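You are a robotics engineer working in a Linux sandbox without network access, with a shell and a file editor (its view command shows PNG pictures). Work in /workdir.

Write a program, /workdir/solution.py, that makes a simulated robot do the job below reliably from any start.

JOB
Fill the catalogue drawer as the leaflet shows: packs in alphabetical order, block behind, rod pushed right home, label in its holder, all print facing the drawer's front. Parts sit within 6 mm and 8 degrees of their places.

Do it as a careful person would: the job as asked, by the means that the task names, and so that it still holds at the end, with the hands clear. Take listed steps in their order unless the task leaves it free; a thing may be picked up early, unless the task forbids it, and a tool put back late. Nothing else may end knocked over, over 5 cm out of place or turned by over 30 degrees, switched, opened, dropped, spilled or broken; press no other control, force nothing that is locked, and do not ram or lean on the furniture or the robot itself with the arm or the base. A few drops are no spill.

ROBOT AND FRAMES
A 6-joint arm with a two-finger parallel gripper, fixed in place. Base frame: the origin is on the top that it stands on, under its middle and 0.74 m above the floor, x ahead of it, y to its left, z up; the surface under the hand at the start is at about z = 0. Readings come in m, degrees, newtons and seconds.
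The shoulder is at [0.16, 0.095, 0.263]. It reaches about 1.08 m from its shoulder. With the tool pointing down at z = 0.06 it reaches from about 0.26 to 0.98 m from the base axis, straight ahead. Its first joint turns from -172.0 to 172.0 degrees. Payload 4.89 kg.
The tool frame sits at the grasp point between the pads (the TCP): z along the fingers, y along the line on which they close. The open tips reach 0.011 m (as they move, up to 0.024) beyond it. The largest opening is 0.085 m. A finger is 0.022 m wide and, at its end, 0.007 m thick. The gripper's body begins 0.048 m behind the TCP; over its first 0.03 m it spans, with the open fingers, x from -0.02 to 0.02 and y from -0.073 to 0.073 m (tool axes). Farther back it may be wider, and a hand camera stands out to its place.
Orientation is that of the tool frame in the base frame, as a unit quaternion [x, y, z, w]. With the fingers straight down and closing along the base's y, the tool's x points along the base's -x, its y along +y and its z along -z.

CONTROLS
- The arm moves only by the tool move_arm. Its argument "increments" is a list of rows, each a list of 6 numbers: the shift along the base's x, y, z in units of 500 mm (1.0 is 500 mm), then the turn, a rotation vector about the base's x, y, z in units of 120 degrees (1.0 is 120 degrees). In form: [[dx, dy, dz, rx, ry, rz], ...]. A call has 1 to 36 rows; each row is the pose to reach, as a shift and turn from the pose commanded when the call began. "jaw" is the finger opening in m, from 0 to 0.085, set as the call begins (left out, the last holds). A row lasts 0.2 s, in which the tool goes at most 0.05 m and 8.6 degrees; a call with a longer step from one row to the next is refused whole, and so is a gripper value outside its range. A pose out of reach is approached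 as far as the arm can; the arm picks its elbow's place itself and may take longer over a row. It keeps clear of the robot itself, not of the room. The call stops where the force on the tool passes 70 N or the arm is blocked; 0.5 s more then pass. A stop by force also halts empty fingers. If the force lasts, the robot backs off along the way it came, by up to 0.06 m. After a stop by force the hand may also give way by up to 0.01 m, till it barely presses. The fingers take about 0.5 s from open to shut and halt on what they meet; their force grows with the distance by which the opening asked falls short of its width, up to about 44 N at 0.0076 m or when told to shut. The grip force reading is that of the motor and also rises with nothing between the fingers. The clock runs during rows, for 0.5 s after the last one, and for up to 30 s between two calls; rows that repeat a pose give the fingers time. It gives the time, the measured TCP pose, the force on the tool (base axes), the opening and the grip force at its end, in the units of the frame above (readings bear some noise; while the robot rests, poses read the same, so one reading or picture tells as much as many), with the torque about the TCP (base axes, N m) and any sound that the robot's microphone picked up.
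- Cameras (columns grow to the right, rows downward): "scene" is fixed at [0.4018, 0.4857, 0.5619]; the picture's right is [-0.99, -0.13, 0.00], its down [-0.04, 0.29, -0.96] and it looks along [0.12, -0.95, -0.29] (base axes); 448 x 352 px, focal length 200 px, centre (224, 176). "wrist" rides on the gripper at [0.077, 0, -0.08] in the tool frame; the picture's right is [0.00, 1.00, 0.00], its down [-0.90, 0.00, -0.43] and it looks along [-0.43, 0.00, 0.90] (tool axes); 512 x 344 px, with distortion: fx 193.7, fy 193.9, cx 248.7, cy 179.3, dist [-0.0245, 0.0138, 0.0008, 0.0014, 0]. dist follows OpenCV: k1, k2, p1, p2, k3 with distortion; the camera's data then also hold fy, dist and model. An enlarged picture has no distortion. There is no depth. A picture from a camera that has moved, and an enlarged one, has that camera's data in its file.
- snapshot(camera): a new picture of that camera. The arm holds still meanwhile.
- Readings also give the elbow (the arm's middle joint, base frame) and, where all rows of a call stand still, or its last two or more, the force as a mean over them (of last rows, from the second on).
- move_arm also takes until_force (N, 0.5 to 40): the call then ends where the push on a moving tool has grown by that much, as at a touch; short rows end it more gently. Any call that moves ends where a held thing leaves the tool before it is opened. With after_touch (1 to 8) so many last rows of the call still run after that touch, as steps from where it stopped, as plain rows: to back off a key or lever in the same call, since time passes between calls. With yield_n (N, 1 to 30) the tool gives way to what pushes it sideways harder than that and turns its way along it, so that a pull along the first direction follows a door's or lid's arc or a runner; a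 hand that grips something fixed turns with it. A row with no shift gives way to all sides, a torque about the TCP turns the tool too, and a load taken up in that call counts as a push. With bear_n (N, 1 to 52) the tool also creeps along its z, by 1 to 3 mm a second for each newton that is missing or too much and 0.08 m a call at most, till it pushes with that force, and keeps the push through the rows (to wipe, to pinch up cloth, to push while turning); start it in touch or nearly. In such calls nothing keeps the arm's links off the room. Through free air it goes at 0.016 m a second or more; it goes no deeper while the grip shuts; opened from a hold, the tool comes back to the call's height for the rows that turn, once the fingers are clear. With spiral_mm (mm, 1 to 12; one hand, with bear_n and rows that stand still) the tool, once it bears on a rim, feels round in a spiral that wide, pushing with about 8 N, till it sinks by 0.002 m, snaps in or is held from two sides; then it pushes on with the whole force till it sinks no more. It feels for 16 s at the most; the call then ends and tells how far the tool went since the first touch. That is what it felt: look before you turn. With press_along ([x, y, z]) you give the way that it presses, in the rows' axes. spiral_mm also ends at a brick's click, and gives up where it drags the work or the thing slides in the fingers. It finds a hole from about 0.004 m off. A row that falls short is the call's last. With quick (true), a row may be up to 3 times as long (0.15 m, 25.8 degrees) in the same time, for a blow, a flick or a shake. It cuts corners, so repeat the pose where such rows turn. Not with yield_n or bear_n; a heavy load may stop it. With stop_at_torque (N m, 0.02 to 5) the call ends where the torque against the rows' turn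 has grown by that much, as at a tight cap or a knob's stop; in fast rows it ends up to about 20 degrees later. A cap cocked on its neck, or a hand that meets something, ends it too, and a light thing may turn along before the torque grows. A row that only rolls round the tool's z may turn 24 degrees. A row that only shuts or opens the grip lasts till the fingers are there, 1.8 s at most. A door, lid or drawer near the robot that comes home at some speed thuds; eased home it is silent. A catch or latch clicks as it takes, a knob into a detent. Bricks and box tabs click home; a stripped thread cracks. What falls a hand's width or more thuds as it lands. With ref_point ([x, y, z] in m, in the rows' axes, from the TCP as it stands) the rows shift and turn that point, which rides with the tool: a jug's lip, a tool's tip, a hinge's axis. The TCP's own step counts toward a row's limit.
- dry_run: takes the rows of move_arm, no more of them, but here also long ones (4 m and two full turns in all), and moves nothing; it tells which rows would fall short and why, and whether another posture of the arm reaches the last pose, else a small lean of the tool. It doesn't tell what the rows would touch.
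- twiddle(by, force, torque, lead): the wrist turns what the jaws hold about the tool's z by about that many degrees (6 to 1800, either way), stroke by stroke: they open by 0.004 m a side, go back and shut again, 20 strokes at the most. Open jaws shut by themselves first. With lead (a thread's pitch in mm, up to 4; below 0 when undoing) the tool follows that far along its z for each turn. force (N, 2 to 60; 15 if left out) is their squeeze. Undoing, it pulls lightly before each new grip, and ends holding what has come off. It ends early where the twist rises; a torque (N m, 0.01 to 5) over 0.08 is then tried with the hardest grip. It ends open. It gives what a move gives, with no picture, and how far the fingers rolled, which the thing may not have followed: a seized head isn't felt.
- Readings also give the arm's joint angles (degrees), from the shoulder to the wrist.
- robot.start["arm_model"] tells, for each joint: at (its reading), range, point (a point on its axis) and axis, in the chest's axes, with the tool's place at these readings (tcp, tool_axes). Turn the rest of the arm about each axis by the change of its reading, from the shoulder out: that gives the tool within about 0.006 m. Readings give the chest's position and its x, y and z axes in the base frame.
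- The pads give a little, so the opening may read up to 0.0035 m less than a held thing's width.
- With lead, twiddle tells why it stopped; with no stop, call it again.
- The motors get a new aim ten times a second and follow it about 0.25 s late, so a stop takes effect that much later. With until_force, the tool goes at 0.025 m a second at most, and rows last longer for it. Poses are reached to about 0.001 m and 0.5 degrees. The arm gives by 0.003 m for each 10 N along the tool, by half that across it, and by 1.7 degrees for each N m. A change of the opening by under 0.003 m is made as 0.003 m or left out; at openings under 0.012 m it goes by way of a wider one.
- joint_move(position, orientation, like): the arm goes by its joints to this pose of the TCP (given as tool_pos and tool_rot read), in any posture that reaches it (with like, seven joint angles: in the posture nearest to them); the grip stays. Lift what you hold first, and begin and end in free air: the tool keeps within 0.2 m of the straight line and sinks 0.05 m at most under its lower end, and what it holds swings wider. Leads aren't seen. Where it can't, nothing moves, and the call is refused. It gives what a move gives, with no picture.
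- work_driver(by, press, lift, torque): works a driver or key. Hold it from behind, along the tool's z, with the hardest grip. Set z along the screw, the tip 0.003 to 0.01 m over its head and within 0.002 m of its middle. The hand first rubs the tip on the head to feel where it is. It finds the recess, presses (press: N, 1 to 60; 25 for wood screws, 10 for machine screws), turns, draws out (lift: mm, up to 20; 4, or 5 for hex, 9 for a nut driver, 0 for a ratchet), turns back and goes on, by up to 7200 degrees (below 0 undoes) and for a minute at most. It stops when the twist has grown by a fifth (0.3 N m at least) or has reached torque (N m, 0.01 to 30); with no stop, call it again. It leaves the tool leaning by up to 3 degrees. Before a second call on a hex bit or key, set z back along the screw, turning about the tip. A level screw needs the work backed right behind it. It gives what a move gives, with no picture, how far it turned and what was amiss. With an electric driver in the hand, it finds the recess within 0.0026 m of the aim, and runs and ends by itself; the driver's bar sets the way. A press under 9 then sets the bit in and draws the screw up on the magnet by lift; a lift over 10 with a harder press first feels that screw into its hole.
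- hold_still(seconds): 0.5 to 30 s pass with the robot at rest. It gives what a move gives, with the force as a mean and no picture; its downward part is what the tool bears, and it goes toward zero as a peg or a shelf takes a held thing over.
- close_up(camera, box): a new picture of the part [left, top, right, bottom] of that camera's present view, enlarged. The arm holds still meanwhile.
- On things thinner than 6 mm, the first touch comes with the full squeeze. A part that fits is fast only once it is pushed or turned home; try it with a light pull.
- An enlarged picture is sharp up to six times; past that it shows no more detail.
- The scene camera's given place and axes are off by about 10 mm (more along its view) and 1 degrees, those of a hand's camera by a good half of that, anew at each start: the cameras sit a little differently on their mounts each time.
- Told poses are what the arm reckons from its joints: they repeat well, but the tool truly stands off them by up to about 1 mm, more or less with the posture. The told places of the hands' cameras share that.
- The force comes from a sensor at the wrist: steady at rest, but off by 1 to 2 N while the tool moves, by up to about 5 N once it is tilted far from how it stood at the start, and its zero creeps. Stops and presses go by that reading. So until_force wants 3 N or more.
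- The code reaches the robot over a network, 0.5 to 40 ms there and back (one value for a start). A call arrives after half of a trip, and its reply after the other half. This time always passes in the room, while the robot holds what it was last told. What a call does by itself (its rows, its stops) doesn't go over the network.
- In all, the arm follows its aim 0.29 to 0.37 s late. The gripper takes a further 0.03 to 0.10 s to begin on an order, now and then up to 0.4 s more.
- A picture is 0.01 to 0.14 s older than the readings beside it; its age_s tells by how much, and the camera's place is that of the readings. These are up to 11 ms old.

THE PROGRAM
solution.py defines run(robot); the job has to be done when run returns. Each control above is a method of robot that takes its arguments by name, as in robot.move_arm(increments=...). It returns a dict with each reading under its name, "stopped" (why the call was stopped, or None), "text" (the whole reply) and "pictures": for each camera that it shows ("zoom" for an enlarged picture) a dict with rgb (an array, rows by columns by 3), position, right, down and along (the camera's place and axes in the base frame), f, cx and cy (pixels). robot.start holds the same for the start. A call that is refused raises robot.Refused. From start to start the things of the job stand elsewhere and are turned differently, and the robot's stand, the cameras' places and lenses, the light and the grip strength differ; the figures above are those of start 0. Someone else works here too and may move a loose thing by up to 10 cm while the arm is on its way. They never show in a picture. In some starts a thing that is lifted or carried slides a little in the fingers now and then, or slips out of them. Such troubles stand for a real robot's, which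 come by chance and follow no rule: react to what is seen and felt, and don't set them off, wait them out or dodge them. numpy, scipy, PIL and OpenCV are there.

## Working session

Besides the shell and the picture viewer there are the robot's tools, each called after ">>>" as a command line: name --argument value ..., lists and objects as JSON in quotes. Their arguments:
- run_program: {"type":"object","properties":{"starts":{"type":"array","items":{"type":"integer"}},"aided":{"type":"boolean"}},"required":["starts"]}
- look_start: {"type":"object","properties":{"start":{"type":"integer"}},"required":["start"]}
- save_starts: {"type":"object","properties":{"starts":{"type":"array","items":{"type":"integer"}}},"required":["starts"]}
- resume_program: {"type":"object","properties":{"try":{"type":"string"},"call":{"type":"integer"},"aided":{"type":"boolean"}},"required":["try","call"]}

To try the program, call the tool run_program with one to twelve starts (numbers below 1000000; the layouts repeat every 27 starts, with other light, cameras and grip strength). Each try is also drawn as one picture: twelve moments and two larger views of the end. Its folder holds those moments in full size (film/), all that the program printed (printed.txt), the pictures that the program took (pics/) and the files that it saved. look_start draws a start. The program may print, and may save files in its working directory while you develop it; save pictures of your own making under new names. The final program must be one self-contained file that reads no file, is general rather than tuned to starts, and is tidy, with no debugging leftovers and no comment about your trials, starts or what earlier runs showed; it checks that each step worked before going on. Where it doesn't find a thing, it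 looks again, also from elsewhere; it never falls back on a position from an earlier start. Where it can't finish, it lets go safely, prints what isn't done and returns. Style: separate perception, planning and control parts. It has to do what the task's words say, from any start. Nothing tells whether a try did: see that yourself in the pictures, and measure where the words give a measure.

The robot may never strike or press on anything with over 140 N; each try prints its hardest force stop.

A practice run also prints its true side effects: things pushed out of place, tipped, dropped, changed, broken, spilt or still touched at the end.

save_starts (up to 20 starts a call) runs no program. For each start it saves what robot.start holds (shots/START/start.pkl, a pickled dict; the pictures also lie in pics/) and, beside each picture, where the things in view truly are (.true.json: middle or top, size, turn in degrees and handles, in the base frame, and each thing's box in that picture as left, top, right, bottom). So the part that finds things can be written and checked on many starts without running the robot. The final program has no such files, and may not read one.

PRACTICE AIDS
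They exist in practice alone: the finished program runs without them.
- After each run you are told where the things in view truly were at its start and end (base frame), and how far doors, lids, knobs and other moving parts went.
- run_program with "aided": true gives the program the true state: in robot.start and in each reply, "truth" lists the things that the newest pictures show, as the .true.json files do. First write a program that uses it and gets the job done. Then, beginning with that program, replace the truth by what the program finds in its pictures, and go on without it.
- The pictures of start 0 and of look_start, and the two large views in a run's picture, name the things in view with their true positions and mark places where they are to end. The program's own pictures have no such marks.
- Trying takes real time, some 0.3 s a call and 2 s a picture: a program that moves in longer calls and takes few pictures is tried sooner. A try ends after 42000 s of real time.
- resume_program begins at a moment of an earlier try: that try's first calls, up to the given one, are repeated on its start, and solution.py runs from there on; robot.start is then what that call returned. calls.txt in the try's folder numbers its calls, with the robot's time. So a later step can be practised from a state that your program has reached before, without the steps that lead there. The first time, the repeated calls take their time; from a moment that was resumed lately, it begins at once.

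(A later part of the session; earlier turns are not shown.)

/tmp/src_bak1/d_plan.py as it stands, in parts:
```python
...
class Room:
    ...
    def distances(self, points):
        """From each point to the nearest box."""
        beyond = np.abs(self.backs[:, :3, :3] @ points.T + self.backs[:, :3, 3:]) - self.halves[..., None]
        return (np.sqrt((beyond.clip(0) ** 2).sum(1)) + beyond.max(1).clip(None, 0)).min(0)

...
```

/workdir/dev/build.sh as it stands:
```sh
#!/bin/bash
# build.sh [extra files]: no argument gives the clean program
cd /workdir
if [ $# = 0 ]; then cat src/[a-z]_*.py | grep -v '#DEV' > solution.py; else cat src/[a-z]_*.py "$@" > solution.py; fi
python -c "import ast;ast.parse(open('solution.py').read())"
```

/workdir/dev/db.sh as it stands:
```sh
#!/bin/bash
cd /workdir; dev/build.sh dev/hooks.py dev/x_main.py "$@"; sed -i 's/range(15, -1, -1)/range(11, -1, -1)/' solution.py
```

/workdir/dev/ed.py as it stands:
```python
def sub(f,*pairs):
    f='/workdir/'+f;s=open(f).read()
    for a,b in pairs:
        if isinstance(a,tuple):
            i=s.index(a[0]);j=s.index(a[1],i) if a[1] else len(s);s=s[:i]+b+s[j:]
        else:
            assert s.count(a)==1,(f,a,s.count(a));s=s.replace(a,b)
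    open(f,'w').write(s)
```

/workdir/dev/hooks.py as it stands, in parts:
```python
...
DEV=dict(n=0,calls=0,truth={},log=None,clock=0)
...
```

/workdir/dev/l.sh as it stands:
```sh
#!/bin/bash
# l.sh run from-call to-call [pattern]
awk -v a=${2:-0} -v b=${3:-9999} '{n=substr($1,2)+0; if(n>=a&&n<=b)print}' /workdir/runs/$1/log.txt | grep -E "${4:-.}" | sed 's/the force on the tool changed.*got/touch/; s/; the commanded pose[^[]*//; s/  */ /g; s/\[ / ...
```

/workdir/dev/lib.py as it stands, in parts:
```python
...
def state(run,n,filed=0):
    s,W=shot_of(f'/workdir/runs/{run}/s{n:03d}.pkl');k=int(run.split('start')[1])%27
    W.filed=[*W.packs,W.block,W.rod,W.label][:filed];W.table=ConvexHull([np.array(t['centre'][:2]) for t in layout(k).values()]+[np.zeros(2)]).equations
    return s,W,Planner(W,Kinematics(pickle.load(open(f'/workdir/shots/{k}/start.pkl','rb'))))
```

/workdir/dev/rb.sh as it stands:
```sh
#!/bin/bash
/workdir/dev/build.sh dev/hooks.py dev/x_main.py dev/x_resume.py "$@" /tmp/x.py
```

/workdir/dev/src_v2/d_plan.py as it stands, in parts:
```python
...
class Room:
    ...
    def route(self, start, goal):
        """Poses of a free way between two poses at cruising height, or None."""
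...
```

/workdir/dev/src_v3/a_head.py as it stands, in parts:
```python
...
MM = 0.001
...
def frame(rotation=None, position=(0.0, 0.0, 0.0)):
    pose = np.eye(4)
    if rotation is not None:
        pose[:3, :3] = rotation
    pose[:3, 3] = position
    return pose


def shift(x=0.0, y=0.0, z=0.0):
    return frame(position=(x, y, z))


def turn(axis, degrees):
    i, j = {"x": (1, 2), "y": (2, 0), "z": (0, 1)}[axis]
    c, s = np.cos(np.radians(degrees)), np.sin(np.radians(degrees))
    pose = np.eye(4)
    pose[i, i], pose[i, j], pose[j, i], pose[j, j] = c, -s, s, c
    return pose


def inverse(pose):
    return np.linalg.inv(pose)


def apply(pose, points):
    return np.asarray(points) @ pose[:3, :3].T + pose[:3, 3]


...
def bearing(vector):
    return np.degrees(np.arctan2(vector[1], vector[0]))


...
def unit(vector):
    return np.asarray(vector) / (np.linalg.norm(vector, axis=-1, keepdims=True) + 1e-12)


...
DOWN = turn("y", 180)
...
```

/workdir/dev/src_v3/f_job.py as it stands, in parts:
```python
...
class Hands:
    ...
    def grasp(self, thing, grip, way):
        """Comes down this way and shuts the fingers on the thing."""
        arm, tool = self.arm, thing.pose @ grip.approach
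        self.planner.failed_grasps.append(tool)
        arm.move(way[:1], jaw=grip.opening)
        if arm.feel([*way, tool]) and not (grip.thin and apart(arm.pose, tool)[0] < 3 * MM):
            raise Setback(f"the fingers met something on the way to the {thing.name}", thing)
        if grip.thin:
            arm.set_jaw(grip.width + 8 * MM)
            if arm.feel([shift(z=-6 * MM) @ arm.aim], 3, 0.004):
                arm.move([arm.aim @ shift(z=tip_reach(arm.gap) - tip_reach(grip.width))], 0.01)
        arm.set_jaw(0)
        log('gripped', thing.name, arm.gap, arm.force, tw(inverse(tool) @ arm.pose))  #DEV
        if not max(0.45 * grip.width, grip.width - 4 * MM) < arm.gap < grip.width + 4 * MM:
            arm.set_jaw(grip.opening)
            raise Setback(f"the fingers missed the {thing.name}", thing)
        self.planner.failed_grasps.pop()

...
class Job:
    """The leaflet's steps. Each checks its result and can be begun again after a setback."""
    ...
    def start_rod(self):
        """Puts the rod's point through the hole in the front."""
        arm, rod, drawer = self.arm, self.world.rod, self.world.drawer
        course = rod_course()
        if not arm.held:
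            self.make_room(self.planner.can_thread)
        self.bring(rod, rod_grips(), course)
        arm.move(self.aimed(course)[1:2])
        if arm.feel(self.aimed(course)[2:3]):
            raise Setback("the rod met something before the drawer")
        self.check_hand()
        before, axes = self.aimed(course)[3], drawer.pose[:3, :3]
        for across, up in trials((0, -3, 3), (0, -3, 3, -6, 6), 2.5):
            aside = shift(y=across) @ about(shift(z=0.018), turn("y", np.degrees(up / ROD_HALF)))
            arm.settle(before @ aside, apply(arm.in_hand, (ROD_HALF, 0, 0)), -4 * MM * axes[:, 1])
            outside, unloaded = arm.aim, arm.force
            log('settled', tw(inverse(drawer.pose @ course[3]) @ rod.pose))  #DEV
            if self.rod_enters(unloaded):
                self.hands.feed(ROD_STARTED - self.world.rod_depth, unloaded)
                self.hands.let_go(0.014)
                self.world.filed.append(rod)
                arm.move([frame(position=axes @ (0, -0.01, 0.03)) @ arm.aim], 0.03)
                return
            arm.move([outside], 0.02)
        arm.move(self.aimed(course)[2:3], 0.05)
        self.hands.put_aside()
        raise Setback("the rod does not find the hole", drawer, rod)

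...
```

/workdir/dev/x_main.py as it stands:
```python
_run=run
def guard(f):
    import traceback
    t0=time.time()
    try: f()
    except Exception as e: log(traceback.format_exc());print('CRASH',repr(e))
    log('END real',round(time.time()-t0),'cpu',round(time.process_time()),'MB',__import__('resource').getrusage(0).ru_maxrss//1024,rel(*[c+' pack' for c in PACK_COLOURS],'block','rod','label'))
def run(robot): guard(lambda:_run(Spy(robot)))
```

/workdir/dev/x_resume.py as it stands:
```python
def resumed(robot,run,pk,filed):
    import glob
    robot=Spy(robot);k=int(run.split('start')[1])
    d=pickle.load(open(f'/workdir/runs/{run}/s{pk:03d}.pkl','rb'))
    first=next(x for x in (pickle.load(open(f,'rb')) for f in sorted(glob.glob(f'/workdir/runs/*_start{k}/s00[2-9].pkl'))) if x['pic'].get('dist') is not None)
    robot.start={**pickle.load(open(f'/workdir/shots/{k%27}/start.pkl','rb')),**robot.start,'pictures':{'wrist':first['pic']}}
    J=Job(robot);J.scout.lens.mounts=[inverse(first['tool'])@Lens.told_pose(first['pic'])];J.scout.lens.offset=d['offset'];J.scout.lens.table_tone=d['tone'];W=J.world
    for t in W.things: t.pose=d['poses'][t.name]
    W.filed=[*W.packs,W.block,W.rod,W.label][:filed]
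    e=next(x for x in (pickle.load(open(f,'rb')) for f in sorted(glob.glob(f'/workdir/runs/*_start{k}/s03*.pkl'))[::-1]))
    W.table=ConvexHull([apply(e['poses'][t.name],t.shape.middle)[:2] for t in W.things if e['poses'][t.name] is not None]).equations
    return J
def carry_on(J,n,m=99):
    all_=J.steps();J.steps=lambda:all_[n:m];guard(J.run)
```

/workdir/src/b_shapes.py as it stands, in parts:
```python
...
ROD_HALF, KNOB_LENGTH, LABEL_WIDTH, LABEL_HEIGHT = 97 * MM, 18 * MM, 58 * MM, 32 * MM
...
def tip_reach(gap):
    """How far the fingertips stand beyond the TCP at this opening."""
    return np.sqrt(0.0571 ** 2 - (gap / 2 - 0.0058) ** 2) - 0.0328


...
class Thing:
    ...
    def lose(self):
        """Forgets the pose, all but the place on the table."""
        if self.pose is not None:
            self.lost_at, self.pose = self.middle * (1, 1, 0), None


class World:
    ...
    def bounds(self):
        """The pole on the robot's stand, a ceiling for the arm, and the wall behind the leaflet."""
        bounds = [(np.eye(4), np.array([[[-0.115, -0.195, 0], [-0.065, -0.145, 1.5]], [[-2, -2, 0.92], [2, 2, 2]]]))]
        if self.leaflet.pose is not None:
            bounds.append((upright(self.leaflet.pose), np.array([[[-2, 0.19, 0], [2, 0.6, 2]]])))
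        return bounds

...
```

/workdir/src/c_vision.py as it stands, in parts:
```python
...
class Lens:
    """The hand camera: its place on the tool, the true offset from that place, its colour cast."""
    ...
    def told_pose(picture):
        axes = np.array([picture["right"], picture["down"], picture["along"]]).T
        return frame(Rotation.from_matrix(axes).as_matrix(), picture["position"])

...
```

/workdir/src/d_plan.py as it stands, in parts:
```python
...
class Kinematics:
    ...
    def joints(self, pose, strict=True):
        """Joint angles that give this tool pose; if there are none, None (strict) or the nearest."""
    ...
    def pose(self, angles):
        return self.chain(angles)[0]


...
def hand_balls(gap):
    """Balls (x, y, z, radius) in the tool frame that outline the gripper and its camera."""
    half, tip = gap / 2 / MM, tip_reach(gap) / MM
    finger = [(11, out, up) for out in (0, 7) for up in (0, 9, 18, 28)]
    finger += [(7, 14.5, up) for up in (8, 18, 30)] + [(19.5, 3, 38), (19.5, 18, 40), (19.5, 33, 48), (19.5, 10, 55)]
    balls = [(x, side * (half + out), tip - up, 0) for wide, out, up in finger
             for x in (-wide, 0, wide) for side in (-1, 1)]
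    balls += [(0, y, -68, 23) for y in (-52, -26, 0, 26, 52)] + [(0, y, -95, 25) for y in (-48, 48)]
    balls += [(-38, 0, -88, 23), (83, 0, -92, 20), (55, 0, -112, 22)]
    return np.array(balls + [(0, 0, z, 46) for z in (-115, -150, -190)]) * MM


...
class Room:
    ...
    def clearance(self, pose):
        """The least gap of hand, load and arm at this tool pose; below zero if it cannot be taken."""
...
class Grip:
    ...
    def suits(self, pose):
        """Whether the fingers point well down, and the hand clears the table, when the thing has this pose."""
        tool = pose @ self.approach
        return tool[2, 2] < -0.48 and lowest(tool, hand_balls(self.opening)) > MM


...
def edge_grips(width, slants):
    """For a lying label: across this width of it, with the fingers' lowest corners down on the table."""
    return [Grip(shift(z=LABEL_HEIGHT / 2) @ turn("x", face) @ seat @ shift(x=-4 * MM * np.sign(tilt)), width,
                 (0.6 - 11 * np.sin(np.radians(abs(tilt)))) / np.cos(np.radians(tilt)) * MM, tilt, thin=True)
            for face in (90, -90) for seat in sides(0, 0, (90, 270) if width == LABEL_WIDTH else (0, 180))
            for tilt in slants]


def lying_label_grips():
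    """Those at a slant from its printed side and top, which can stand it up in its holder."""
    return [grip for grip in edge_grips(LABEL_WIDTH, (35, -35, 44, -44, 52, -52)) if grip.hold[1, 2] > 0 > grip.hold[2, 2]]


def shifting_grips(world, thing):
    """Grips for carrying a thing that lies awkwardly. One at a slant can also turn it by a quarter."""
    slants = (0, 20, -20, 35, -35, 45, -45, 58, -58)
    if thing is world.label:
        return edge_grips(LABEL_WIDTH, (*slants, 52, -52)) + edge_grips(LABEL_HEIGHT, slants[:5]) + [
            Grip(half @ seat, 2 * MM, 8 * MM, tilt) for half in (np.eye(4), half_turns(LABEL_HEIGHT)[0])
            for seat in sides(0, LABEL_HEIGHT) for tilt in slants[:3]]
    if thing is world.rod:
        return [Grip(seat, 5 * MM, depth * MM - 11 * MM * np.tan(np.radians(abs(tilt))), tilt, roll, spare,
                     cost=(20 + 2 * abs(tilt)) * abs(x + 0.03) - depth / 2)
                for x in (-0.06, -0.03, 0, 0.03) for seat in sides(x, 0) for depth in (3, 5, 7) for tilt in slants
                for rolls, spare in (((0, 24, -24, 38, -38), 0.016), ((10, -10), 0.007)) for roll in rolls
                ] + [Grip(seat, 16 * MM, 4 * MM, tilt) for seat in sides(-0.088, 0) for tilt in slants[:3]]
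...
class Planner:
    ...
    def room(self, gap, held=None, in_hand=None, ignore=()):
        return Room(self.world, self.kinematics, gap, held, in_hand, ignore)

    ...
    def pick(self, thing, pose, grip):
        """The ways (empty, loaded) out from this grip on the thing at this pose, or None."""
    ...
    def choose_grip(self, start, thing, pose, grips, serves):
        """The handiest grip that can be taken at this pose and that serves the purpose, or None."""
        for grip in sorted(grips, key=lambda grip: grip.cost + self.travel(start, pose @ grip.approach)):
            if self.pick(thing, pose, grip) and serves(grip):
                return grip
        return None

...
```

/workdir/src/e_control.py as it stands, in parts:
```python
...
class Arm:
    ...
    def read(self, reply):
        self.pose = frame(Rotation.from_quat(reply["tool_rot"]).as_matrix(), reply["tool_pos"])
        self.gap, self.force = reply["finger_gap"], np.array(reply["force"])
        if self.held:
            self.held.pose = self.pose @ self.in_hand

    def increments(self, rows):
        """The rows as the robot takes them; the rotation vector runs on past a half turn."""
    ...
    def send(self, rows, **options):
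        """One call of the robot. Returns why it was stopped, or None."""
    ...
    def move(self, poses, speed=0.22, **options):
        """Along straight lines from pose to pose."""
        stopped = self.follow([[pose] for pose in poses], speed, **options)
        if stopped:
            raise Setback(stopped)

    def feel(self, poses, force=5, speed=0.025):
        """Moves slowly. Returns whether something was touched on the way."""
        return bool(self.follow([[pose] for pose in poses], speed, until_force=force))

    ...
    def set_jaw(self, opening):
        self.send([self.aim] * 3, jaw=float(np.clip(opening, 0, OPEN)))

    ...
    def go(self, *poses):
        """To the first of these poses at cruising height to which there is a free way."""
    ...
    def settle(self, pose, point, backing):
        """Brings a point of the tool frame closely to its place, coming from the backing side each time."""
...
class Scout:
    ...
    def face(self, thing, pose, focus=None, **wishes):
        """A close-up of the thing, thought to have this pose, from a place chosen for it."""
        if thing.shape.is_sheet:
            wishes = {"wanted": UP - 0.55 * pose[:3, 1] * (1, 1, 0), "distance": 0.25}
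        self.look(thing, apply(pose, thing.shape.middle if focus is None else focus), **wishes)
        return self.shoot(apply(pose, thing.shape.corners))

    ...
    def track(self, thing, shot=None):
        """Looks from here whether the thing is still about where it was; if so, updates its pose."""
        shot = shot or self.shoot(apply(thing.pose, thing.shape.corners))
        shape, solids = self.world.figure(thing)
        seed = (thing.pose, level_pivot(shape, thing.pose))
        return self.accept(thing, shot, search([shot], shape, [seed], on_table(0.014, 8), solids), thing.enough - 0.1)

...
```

```bash
cd /workdir && cat > /tmp/x.py <<'E'
def run(robot):
    J=Job(robot);K=J.planner.kinematics;A=J.arm;R=A.room()
    for sw in (-100,-103,-106,-109,-112,-116,-122,-130):
        q=np.array([sw,17,141,128,93,-6.]);route=[K.pose(a) for a in np.linspace(K.joints(A.aim),q,25)[1:]]
        print(sw,round(R.clearance(route[-1])*1000),robot.dry_run(increments=A.increments(route))['text'][:170].replace('\n','|'))
E
dev/build.sh dev/hooks.py /tmp/x.py
```

```text
(no output)
```

>>> resume_program --try "054_start135" --call 1

```text
start 135: the program crashed; ended at 0 s after 0 calls; force stops 0; side effects: none; picture: runs/059_start135/film.png
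truly, at the start (base frame, m): oak catalogue drawer middle [0.543, -0.336, 0.048], turned -92.0 degrees; red card pack middle [0.288, -0.414, 0.046], turned -53.0 degrees; yellow card pack middle [0.765, -0.104, 0.046], turned 139.0 degrees; green card pack middle [0.744, -0.416, 0.046], turned -21.0 degrees; blue card pack middle [0.766, -0.224, 0.046], turned 147.0 degrees; purple card pack middle [0.955, -0.332, 0.046], turned -156.0 degrees; follower block middle [0.779, -0.309, 0.048], turned 177.0 degrees; brass card rod middle [0.254, -0.103, 0.02], turned -85.0 degrees; drawer label middle [0.151, -0.313, 0.022], turned -149.0 degrees
truly, at the end (base frame, m): oak catalogue drawer middle [0.543, -0.336, 0.048], turned -92.0 degrees; red card pack middle [0.288, -0.414, 0.046], turned -53.0 degrees; yellow card pack middle [0.765, -0.104, 0.046], turned 139.0 degrees; green card pack middle [0.744, -0.416, 0.046], turned -21.0 degrees; blue card pack middle [0.766, -0.224, 0.046], turned 147.0 degrees; purple card pack middle [0.955, -0.332, 0.046], turned -156.0 degrees; follower block middle [0.779, -0.309, 0.048], turned 177.0 degrees; brass card rod middle [0.254, -0.103, 0.02], turned -85.0 degrees; drawer label middle [0.151, -0.313, 0.022], turned -149.0 degrees
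Traceback (most recent call last):
  File "solution.py", line 2414, in run
    J=Job(robot);K=J.planner.kinematics;A=J.arm;R=A.room()
  File "solution.py", line 2055, in __init__
    self.scout = Scout(robot, self.world, self.planner, self.arm)
                 ~~~~~^^^^^^^^^^^^^^^^^^^^^^^^^^^^^^^^^^^^^^^^^^^
  File "solution.py", line 1648, in __init__
    self.lens = Lens(robot.start["pictures"]["wrist"], arm.pose)
                     ~~~~~~~~~~~~~~~~~~~~~~~^^^^^^^^^
KeyError: 'wrist'
```

>>> run_program --starts '[135]' --aided true

```text
start 135: the program ran to its end; ended at 0 s after 8 calls; force stops 0; side effects: none; picture: runs/060_start135/film.png
truly, at the start (base frame, m): oak catalogue drawer middle [0.543, -0.336, 0.048], turned -92.0 degrees; red card pack middle [0.288, -0.414, 0.046], turned -53.0 degrees; yellow card pack middle [0.765, -0.104, 0.046], turned 139.0 degrees; green card pack middle [0.744, -0.416, 0.046], turned -21.0 degrees; blue card pack middle [0.766, -0.224, 0.046], turned 147.0 degrees; purple card pack middle [0.955, -0.332, 0.046], turned -156.0 degrees; follower block middle [0.779, -0.309, 0.048], turned 177.0 degrees; brass card rod middle [0.254, -0.103, 0.02], turned -85.0 degrees; drawer label middle [0.151, -0.313, 0.022], turned -149.0 degrees
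truly, at the end (base frame, m): oak catalogue drawer middle [0.543, -0.336, 0.048], turned -92.0 degrees; red card pack middle [0.288, -0.414, 0.046], turned -53.0 degrees; yellow card pack middle [0.765, -0.104, 0.046], turned 139.0 degrees; green card pack middle [0.744, -0.416, 0.046], turned -21.0 degrees; blue card pack middle [0.766, -0.224, 0.046], turned 147.0 degrees; purple card pack middle [0.955, -0.332, 0.046], turned -156.0 degrees; follower block middle [0.779, -0.309, 0.048], turned 177.0 degrees; brass card rod middle [0.254, -0.103, 0.02], turned -85.0 degrees; drawer label middle [0.151, -0.313, 0.022], turned -149.0 degrees
-100 12 every row is in reach
-103 0 every row is in reach
-106 -11 every row is in reach
-109 -23 every row is in reach
-112 -35 would fall short: row 24 (row 24: the arm would meet the robot's body; short by 0.014 m and 3.0 degrees; no clear posture reaches the last pose from here; it does with th
-116 -50 would fall short: row 23, 24 (row 23: the arm would meet the robot's body; short by 0.006 m and 1.0 degrees; no clear posture reaches the last pose from here; it does wit
-122 -71 would fall short: row 23, 24 (row 23: the arm would meet the robot's body; short by 0.028 m and 5.0 degrees; no clear posture reaches the last pose from here; it does wit
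-130 -96 would fall short: row 21, 22, 23, 24 (row 21: the arm would meet the robot's body; short by 0.004 m and 1.0 degrees; no clear posture reaches the last pose from here)
```

```bash
cd /workdir && cat > /tmp/e.py <<'E'
exec(open('/workdir/dev/ed.py').read())
sub('src/b_shapes.py',("[[-0.115, -0.195, 0], [-0.065, -0.145, 1.5]]","[[-0.095, -0.175, 0], [-0.085, -0.165, 1.5]]"))
sub('src/f_job.py',("""                arm.move([arm.aim @ shift(z=tip_reach(arm.gap) - tip_reach(grip.width))], 0.01)
""","""                grazing = frame(arm.aim[:3, :3], apply(arm.pose, (0, 0, tip_reach(arm.gap) - tip_reach(grip.width))))
                arm.settle(shift(z=0.5 * MM) @ grazing, np.zeros(3), MM * tool[:3, 1])
"""),
("arm.move([frame(position=axes @ (0, -0.01, 0.03)) @ arm.aim], 0.03)","arm.move([frame(position=-0.01 * axes[:, 1]) @ arm.aim @ shift(z=-0.03)], 0.03)"))
E
python /tmp/e.py; python dev/fuzz.py [48,136,183]; head -3 runs/053_start123/calls.txt; ls runs/053_start123/s0[012]*; cat > /tmp/x.py <<'E'
def run(robot):
    J=resumed(robot,'053_start123',6,7); r=J.world.label; r.pose=J.arm.pose; r.lose(); carry_on(J,13,14)
E
dev/rb.sh
```

```text
48 0 0 0 0 0 0 slide[0, 0, -30] rod:-1 label:NONE[  7. -24.] 1s
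136 0 0 0 0 1 0 rod:-1 label:NONE[ 12. -24.] 1s
183 0 0 0 0 0 0 rod:-1 label:shift55 1s
1 0.1 s dry_run
2 3.4 s move_arm
3 3.5 s snapshot
runs/053_start123/s003.pkl
runs/053_start123/s006.pkl
runs/053_start123/s014.pkl
runs/053_start123/s023.pkl
runs/053_start123/s026.pkl
runs/053_start123/s029.pkl
```

>>> resume_program --try "053_start123" --call 382 --aided true

```text
start 123: the program ran to its end; ended at 1233 s after 310 calls; force stops 1, the hardest at 70 N; side effects: none; picture: runs/061_start123/film.png
truly, at the start (base frame, m): oak catalogue drawer middle [0.264, 0.481, 0.048], turned 2.0 degrees; red card pack middle [0.404, 0.272, 0.046], turned -88.0 degrees; yellow card pack middle [0.179, 0.908, 0.046], turned -106.0 degrees; green card pack middle [0.484, 0.707, 0.046], turned -81.0 degrees; blue card pack middle [0.194, 0.657, 0.046], turned 134.0 degrees; purple card pack middle [0.399, 0.906, 0.046], turned -97.0 degrees; follower block middle [0.361, 0.694, 0.048], turned 169.0 degrees; brass card rod middle [0.064, 0.217, 0.02], turned -20.0 degrees; drawer label middle [0.359, 0.114, 0.022], turned -85.0 degrees; catalogue leaflet middle [0.591, 0.401, 0.133], turned -98.0 degrees; slotted label stand middle [0.359, 0.114, 0.007], turned -85.0 degrees; rod rest middle [0.063, 0.216, 0.012], turned -110.0 degrees
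truly, at the end (base frame, m): oak catalogue drawer middle [0.264, 0.485, 0.048], turned 2.0 degrees; red card pack middle [0.267, 0.439, 0.052], turned 2.0 degrees; yellow card pack middle [0.265, 0.463, 0.052], turned 2.0 degrees; green card pack middle [0.264, 0.487, 0.052], turned 2.0 degrees; blue card pack middle [0.263, 0.514, 0.052], turned 2.0 degrees; purple card pack middle [0.263, 0.539, 0.052], turned 2.0 degrees; follower block middle [0.261, 0.562, 0.054], turned -178.0 degrees; brass card rod middle [0.264, 0.486, 0.017], turned 2.0 degrees; drawer label middle [0.267, 0.405, 0.081], turned 2.0 degrees; catalogue leaflet middle [0.591, 0.401, 0.133], turned -98.0 degrees; rod rest middle [0.062, 0.217, 0.012], turned -110.0 degrees; slotted label stand middle [0.359, 0.114, 0.007], turned -85.0 degrees
The drawer is filled.
```

```bash
cd /workdir && dev/l.sh 061_start123 0 999 'STOP|SETBACK|SOUND|SETDOWN|gripped|END|accept3' | cut -c1-130 | head -40
```

```text
[19 737] accept3 label [0.67] [265.48 309.41 1.16] 2.2 [-0. 1. -0.] T[265. 310. 1.] y2.0 t90
[29 755] STOP row 5: touch [-1.4, -0.5, 0.7] [0.2646, 0.3097, 0.0225] 0.0402
[33 767] gripped label 0.0 [-1.2 -0.7 5.7] [0.16 0.04 -2. 0.11 0.12 0.08]
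[34 769] SETBACK the fingers missed the label
[48 786] accept3 label [0.79] [265.34 309.04 1.15] 2.3 [-0.01 -1. 0. ] T[265. 309. 1.] y2.0 t90
[58 806] STOP row 5: touch [-1.2, -0.3, -0.4] [0.2652, 0.3093, 0.0225] 0.0406
[61 811] gripped label 0.0 [-1.4 0. 5.9] [-0.98 0.13 -1.79 -0.11 -0.12 -0.14]
[62 813] SETBACK the fingers missed the label
[76 830] accept3 label [0.75] [265.04 309.97 1.62] 2.2 [-0.01 -1. -0. ] T[265. 310. 1.] y2.0 t90
[86 850] STOP row 7: touch [-0.9, 0.0, 0.4] [0.2647, 0.31, 0.0173] 0.0663
[88 854] gripped label 0.0577 [-0.9 0.5 -0.1] [0.07 -0.27 -0.18 0. -0. 0.04]
[89 855] SETDOWN label [0.24 0.26 0. ] [0. -1. 0.]
[105 878] accept3 label [0.78] [234.85 280.04 1.2 ] 2.2 [-0.01 -1. -0. ] T[235. 280. 1.] y2.0 t90
[113 895] STOP row 32: touch [-0.9, 0.6, -0.1] [0.2345, 0.2913, 0.0293] 0.0745
[113 895] SETBACK the fingers met something on the way to the label
[127 916] accept3 label [0.75] [234.89 279.94 1.25] 2.2 [-0. -1. -0.] T[235. 280. 1.] y2.0 t90
[135 932] STOP row 31: touch [-1.1, 1.2, 0.6] [0.2345, 0.2908, 0.0301] 0.0745
[135 932] SETBACK the fingers met something on the way to the label
[149 954] accept3 label [0.77] [234.8 279.88 1.25] 2.1 [-0. -1. 0.] T[235. 280. 1.] y2.0 t90
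[159 972] STOP row 6: touch [-0.6, 0.1, -0.1] [0.2349, 0.2801, 0.0226] 0.0406
[165 983] gripped label 0.0 [-5.6 -3. 17.5] [-0.4 0.31 -1.88 -0.23 -0. 0.12]
[166 984] STOP row 1: the force on the tool passed its limit at 70 N (the readings are from after the stop)[-0.7, -0.4, -0.9] [0.2
[166 984] SETBACK the fingers missed the label
[180 1002] accept3 label [0.77] [232.93 279.42 1.37] 2.1 [0. -1. -0.01] T[233. 280. 1.] y2.0 t90
[190 1021] STOP row 6: touch [-1.0, 0.6, -0.1] [0.2329, 0.2795, 0.0226] 0.0402
[192 1025] gripped label 0.0 [-1. 0.5 0.6] [-0.02 -0.08 -2.47 0.01 -0. -0.27]
[193 1028] SETBACK the fingers missed the label
[207 1047] accept3 label [0.78] [228.12 273.93 1.69] 2.2 [-0. -1. -0.01] T[228. 274. 1.] y2.0 t90
[217 1066] STOP row 7: touch [-1.6, 0.6, 0.4] [0.2282, 0.2741, 0.0174] 0.0663
[220 1072] gripped label 0.0569 [-1. 0.3 -0.6] [0.36 0.36 -0.36 0.16 -0.01 0.11]
[221 1073] STOP row 3: the held thing left the tool[-1.5, 0.2, -1.0] [0.2283, 0.2739, 0.0311] 0.0
[221 1073] SETBACK the label slipped out of the fingers
[244 1107] accept3 label [0.65] [223.63 273.82 1.42] 2.1 [-0.01 1. -0. ] T[224. 274. 1.] y2.0 t90
[254 1126] STOP row 7: touch [-1.1, 0.0, -0.8] [0.2237, 0.2742, 0.0171] 0.0663
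[260 1138] gripped label 0.0581 [-1.1 -0.5 -1.2] [0.64 -0.21 0.09 -0. 0.16 -0.32]
[261 1139] SETDOWN label [0.23 0.26 0. ] [0. -1. 0.]
[277 1160] accept3 label [0.71] [223.47 273.77 1.07] 16.4 [-0.01 -1. 0. ] T[224. 274. 1.] y16.0 t90
[287 1182] STOP row 6: touch [-1.6, 0.9, 0.6] [0.2205, 0.2846, 0.0205] 0.0663
[289 1186] gripped label 0.0577 [-1.3 0.9 0.1] [-0.77 0. -0.8 0.38 -0.04 -0.19]
[296 1204] STOP row 28: touch [0.3, -0.9, -0.3] [0.2679, 0.3938, 0.1246] 0.0577
```

```bash
cd /workdir && cat > /tmp/x.py <<'E'
def run(robot):
    J=resumed(robot,'061_start123',22,7); L=J.world.label;A=J.arm
    for width,tilt in ((LABEL_HEIGHT,0),(LABEL_HEIGHT,20),(LABEL_WIDTH,0),(LABEL_WIDTH,35)):
      for squeeze,lift in ((1.5,.5),(1.5,0),(3,.3)):
        J.scout.track(L,J.scout.face(L,L.pose))
        grip=J.planner.choose_grip(A.aim,L,L.pose,[g for g in edge_grips(width,(tilt,-tilt)) if g.suits(L.pose)],bool)
        if not grip: print('none');break
        tool=L.pose@grip.approach;way=J.planner.pick(L,L.pose,grip)[0][::-1];A.go(way[0]);A.move(way,jaw=grip.opening);A.feel([tool]);A.set_jaw(width+8*MM)
        A.feel([shift(z=-6*MM)@A.aim],3,.004);z0=A.pose[2,3]
        g=frame(A.aim[:3,:3],apply(A.pose,(0,0,tip_reach(A.gap)-tip_reach(width))));A.settle(shift(z=lift*MM)@g,np.zeros(3),MM*tool[:3,1]);z1=A.pose[2,3]
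        A.set_jaw(width-squeeze*MM);o=[A.gap*1000,DEV['reply']['grasp_force'],A.force[2],(z1-g[2,3])*1000,(A.pose[2,3]-z1)*1000];low=A.aim
        A.send([shift(z=.02)@low,shift(z=.04)@low]);o.append(A.gap*1000);A.send([shift(z=.02)@low,shift(z=.005)@low,shift(z=.001)@low]);A.set_jaw(grip.opening)
        print(width,tilt,squeeze,lift,np.array(o));A.move(way[::-1])
E
dev/rb.sh; ls runs/061_start123/s02*
```

```text
runs/061_start123/s022.pkl
runs/061_start123/s025.pkl
```

>>> resume_program --try "053_start123" --call 382 --aided true

```text
start 123: the program ran to its end; ended at 1004 s after 177 calls; force stops 0; side effects: none; picture: runs/062_start123/film.png
truly, at the start (base frame, m): oak catalogue drawer middle [0.264, 0.481, 0.048], turned 2.0 degrees; red card pack middle [0.404, 0.272, 0.046], turned -88.0 degrees; yellow card pack middle [0.179, 0.908, 0.046], turned -106.0 degrees; green card pack middle [0.484, 0.707, 0.046], turned -81.0 degrees; blue card pack middle [0.194, 0.657, 0.046], turned 134.0 degrees; purple card pack middle [0.399, 0.906, 0.046], turned -97.0 degrees; follower block middle [0.361, 0.694, 0.048], turned 169.0 degrees; brass card rod middle [0.064, 0.217, 0.02], turned -20.0 degrees; drawer label middle [0.359, 0.114, 0.022], turned -85.0 degrees; catalogue leaflet middle [0.591, 0.401, 0.133], turned -98.0 degrees; slotted label stand middle [0.359, 0.114, 0.007], turned -85.0 degrees; rod rest middle [0.063, 0.216, 0.012], turned -110.0 degrees
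truly, at the end (base frame, m): oak catalogue drawer middle [0.264, 0.485, 0.048], turned 2.0 degrees; red card pack middle [0.267, 0.439, 0.052], turned 2.0 degrees; yellow card pack middle [0.265, 0.463, 0.052], turned 2.0 degrees; green card pack middle [0.264, 0.487, 0.052], turned 2.0 degrees; blue card pack middle [0.263, 0.514, 0.052], turned 2.0 degrees; purple card pack middle [0.263, 0.539, 0.052], turned 2.0 degrees; follower block middle [0.261, 0.562, 0.054], turned -178.0 degrees; brass card rod middle [0.264, 0.486, 0.017], turned 2.0 degrees; drawer label middle [0.268, 0.308, 0.001], turned 2.0 degrees; rod rest middle [0.062, 0.217, 0.012], turned -110.0 degrees; slotted label stand middle [0.359, 0.114, 0.007], turned -85.0 degrees; catalogue leaflet middle [0.591, 0.401, 0.133], turned -98.0 degrees
0.032 0 1.5 0.5 [30.8  0.   0.4  0.8  0.7 30.8]
0.032 0 1.5 0 [31.2  0.6  2.3  0.2  0.7 30.8]
0.032 0 3 0.3 [29.6  0.4  2.5  0.7  0.8 28.9]
0.032 20 1.5 0.5 [32.    0.8   0.3  -0.05  0.1  32.  ]
0.032 20 1.5 0 [32.    2.9  -0.6   0.31  0.   32.  ]
0.032 20 3 0.3 [32.   4.6  0.6 -0.4  0.5 32. ]
0.058 0 1.5 0.5 [58.1   2.1   0.    0.25  0.1  58.1 ]
0.058 0 1.5 0 [58.1   2.8   0.9   0.45 -0.2  58.1 ]
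0.058 0 3 0.3 [57.7   3.8  -0.6   0.55  0.1  57.7 ]
none
```

```bash
cd /workdir && cat > /tmp/e.py <<'E'
exec(open('/workdir/dev/ed.py').read())
sub('src/f_job.py',("""                arm.settle(shift(z=0.5 * MM) @ grazing, np.zeros(3), MM * tool[:3, 1])
""","""                arm.settle(shift(z=0.3 * MM) @ grazing, np.zeros(3), MM * tool[:3, 1])
            arm.set_jaw(grip.width - 2 * MM)
"""))
sub('src/d_plan.py',("edge_grips(LABEL_WIDTH, (*slants, 52, -52)) + edge_grips(LABEL_HEIGHT, slants[:5])","edge_grips(LABEL_WIDTH, (*slants[1:], 52, -52)) + edge_grips(LABEL_HEIGHT, slants[1:5])"))
E
python /tmp/e.py; cat > /tmp/t.py <<'E'
exec(open('/workdir/dev/lib.py').read())
s,W,P=state('061_start123',111,7);t=W.label
for g in lying_label_grips():
    if not g.suits(t.pose): continue
    p=t.pose@g.approach;R=P.room(g.opening,ignore=[t]);b=apply(p,R.balls[:,:3]);d=R.distances(b)-R.balls[:,3];w=P.pick(t,t.pose,g)
    print(p[:3,3]*1000,p[:3,2],p[2,0].round(1),round(R.clearance(p)*1000),round(d.min()*1000),R.balls[d.argmin()]*1000,w and [(x[:3,3]*1000).round() for x in w[0]])
E
python /tmp/t.py | sed 's/  */ /g'; ls runs/061_start123/film | head -20 | tr '\n' ' '
```

```text
[234.1 291.2 22.59] [ 0.02 -0.57 -0.82] 0.6 3 3 [ 0. 0. -115. 46.] [array([234., 291., 38.]), array([234., 291., 140.])]
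[233.91 296.34 21.99] [ 0.02 -0.69 -0.72] 0.7 -20 -20 [ 0. 0. -115. 46.] None
[233.72 301.67 21.01] [ 0.03 -0.79 -0.62] 0.8 -37 -37 [ 0. 0. -115. 46.] None
[234.1 291.2 22.59] [ 0.02 -0.57 -0.82] -0.6 -26 -26 [ 83. 0. -92. 20.] None
[233.91 296.34 21.99] [ 0.02 -0.69 -0.72] -0.7 -30 -30 [ 55. 0. -112. 22.] None
00_669s.png 01_706s.png 02_745s.png 03_786s.png 04_830s.png 05_878s.png 06_975s.png 07_1029s.png 08_1084s.png 09_1142s.png 10_1204s.png 11_1233s.png 
```

```bash
cd /workdir && cat > /tmp/x.py <<'E'
def run(robot):
    J=Job(robot);A=J.arm;c=robot.start['pictures']['scene'];E=Lens.told_pose(c);T=[]
    p=E[:3,3]+.42*unit(E[:3,2]*(1,1,0));h=bearing(E[:3,2])
    for spin in (90,0):
        A.go(shift(*p)@shift(z=-.12)@turn('z',h+spin)@DOWN)
        u=apply(inverse(E),p);u=u[:2]/u[2]*c['f']+(c['cx'],c['cy'])
        z=robot.close_up(camera='scene',box=[int(u[0]-80),int(u[1]-63),int(u[0]+80),int(u[1]+63)])['pictures']['zoom']
        im=np.ascontiguousarray(z['rgb']).astype('u1');im=cv2.resize(im,None,fx=1.6,fy=1.6,interpolation=cv2.INTER_CUBIC);Z=inverse(Lens.told_pose(z))
        for b in hand_balls(A.gap):
            q=apply(Z@A.pose,b[:3]);cv2.circle(im,tuple(np.int32(1.6*(q[:2]/q[2]*z['f']+(z['cx'],z['cy'])))),int(1+1.6*b[3]/q[2]*z['f']),(0,255,0))
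        T.append(im)
    cv2.imwrite('hand.png',np.hstack(T)[...,::-1])
E
dev/build.sh dev/hooks.py /tmp/x.py
```

```text
(no output)
```

>>> run_program --starts '[0]' --aided true

```text
start 0: the program ran to its end; ended at 7 s after 6 calls; force stops 0; side effects: none; picture: runs/063_start0/film.png
truly, at the start (base frame, m): oak catalogue drawer middle [0.544, -0.336, 0.048], turned -92.0 degrees; red card pack middle [0.288, -0.414, 0.046], turned -53.0 degrees; yellow card pack middle [0.765, -0.104, 0.046], turned 139.0 degrees; green card pack middle [0.744, -0.415, 0.046], turned -21.0 degrees; blue card pack middle [0.766, -0.223, 0.046], turned 147.0 degrees; purple card pack middle [0.955, -0.332, 0.046], turned -156.0 degrees; follower block middle [0.779, -0.309, 0.048], turned 177.0 degrees; brass card rod middle [0.254, -0.103, 0.02], turned -85.0 degrees; drawer label middle [0.151, -0.313, 0.022], turned -149.0 degrees; catalogue leaflet middle [0.567, -0.581, 0.133], turned 176.0 degrees; rod rest middle [0.254, -0.103, 0.012], turned -175.0 degrees
truly, at the end (base frame, m): oak catalogue drawer middle [0.544, -0.336, 0.048], turned -92.0 degrees; red card pack middle [0.288, -0.414, 0.046], turned -53.0 degrees; yellow card pack middle [0.765, -0.104, 0.046], turned 139.0 degrees; green card pack middle [0.744, -0.415, 0.046], turned -21.0 degrees; blue card pack middle [0.766, -0.223, 0.046], turned 147.0 degrees; purple card pack middle [0.955, -0.332, 0.046], turned -156.0 degrees; follower block middle [0.779, -0.309, 0.048], turned 177.0 degrees; brass card rod middle [0.254, -0.103, 0.02], turned -85.0 degrees; drawer label middle [0.151, -0.313, 0.022], turned -149.0 degrees
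```

View /workdir/runs/063_start0/hand.png

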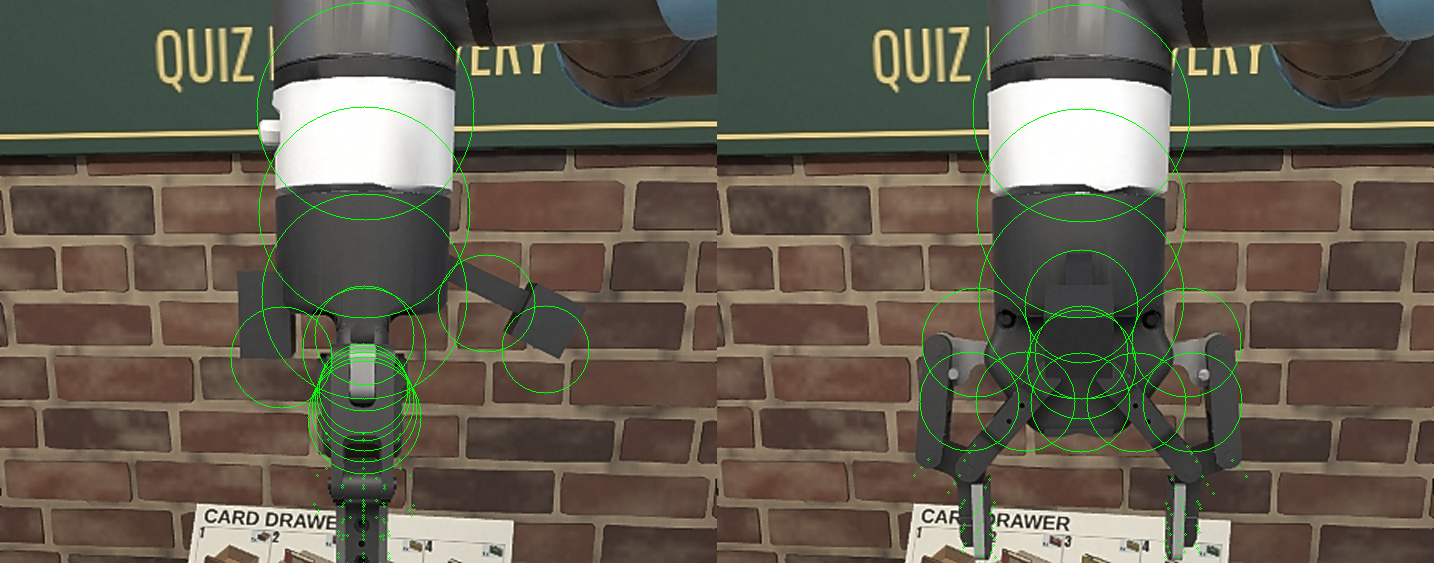

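```bash
cd /workdir && cat > /tmp/e.py <<'E'
exec(open('/workdir/dev/ed.py').read())
sub('src/d_plan.py',("[(-38, 0, -88, 23), (83, 0, -92, 20), (55, 0, -112, 22)]","[(-39, 0, -94, 23), (-39, 0, -122, 23), (83, 0, -93, 20), (85, 0, -110, 20), (55, 0, -118, 22)]"))
E
python /tmp/e.py; export OMP_NUM_THREADS=1 OPENBLAS_NUM_THREADS=1; (timeout 560 python dev/fuzz.py 0 400 2 > /tmp/f0.txt 2>&1 &) ; timeout 560 python dev/fuzz.py 1 400 2 > /tmp/f1.txt 2>&1; sleep 15; cat /tmp/f[01].txt | wc -l; grep -h -E 'NO|Error' /tmp/f[01].txt; dev/db.sh
```

```text
400
48 0 0 0 0 0 0 slide[0, 0, -30] rod:-1 label:NONE[  7. -24.] 1s
136 0 0 0 0 1 0 rod:-1 label:NONE[ 12. -24.] 1s
370 2 0 0 0 0 0 rod:-1 label:NONE[  7. -24.] 1s
345 0 0 0 0 1 0 rod:shift20 label:NONE[  9. -26.] 1s
389 1 0 0 0 0 0 slide[0, 0, 30] rod:NONE[20.  5.] label:1 1s
```

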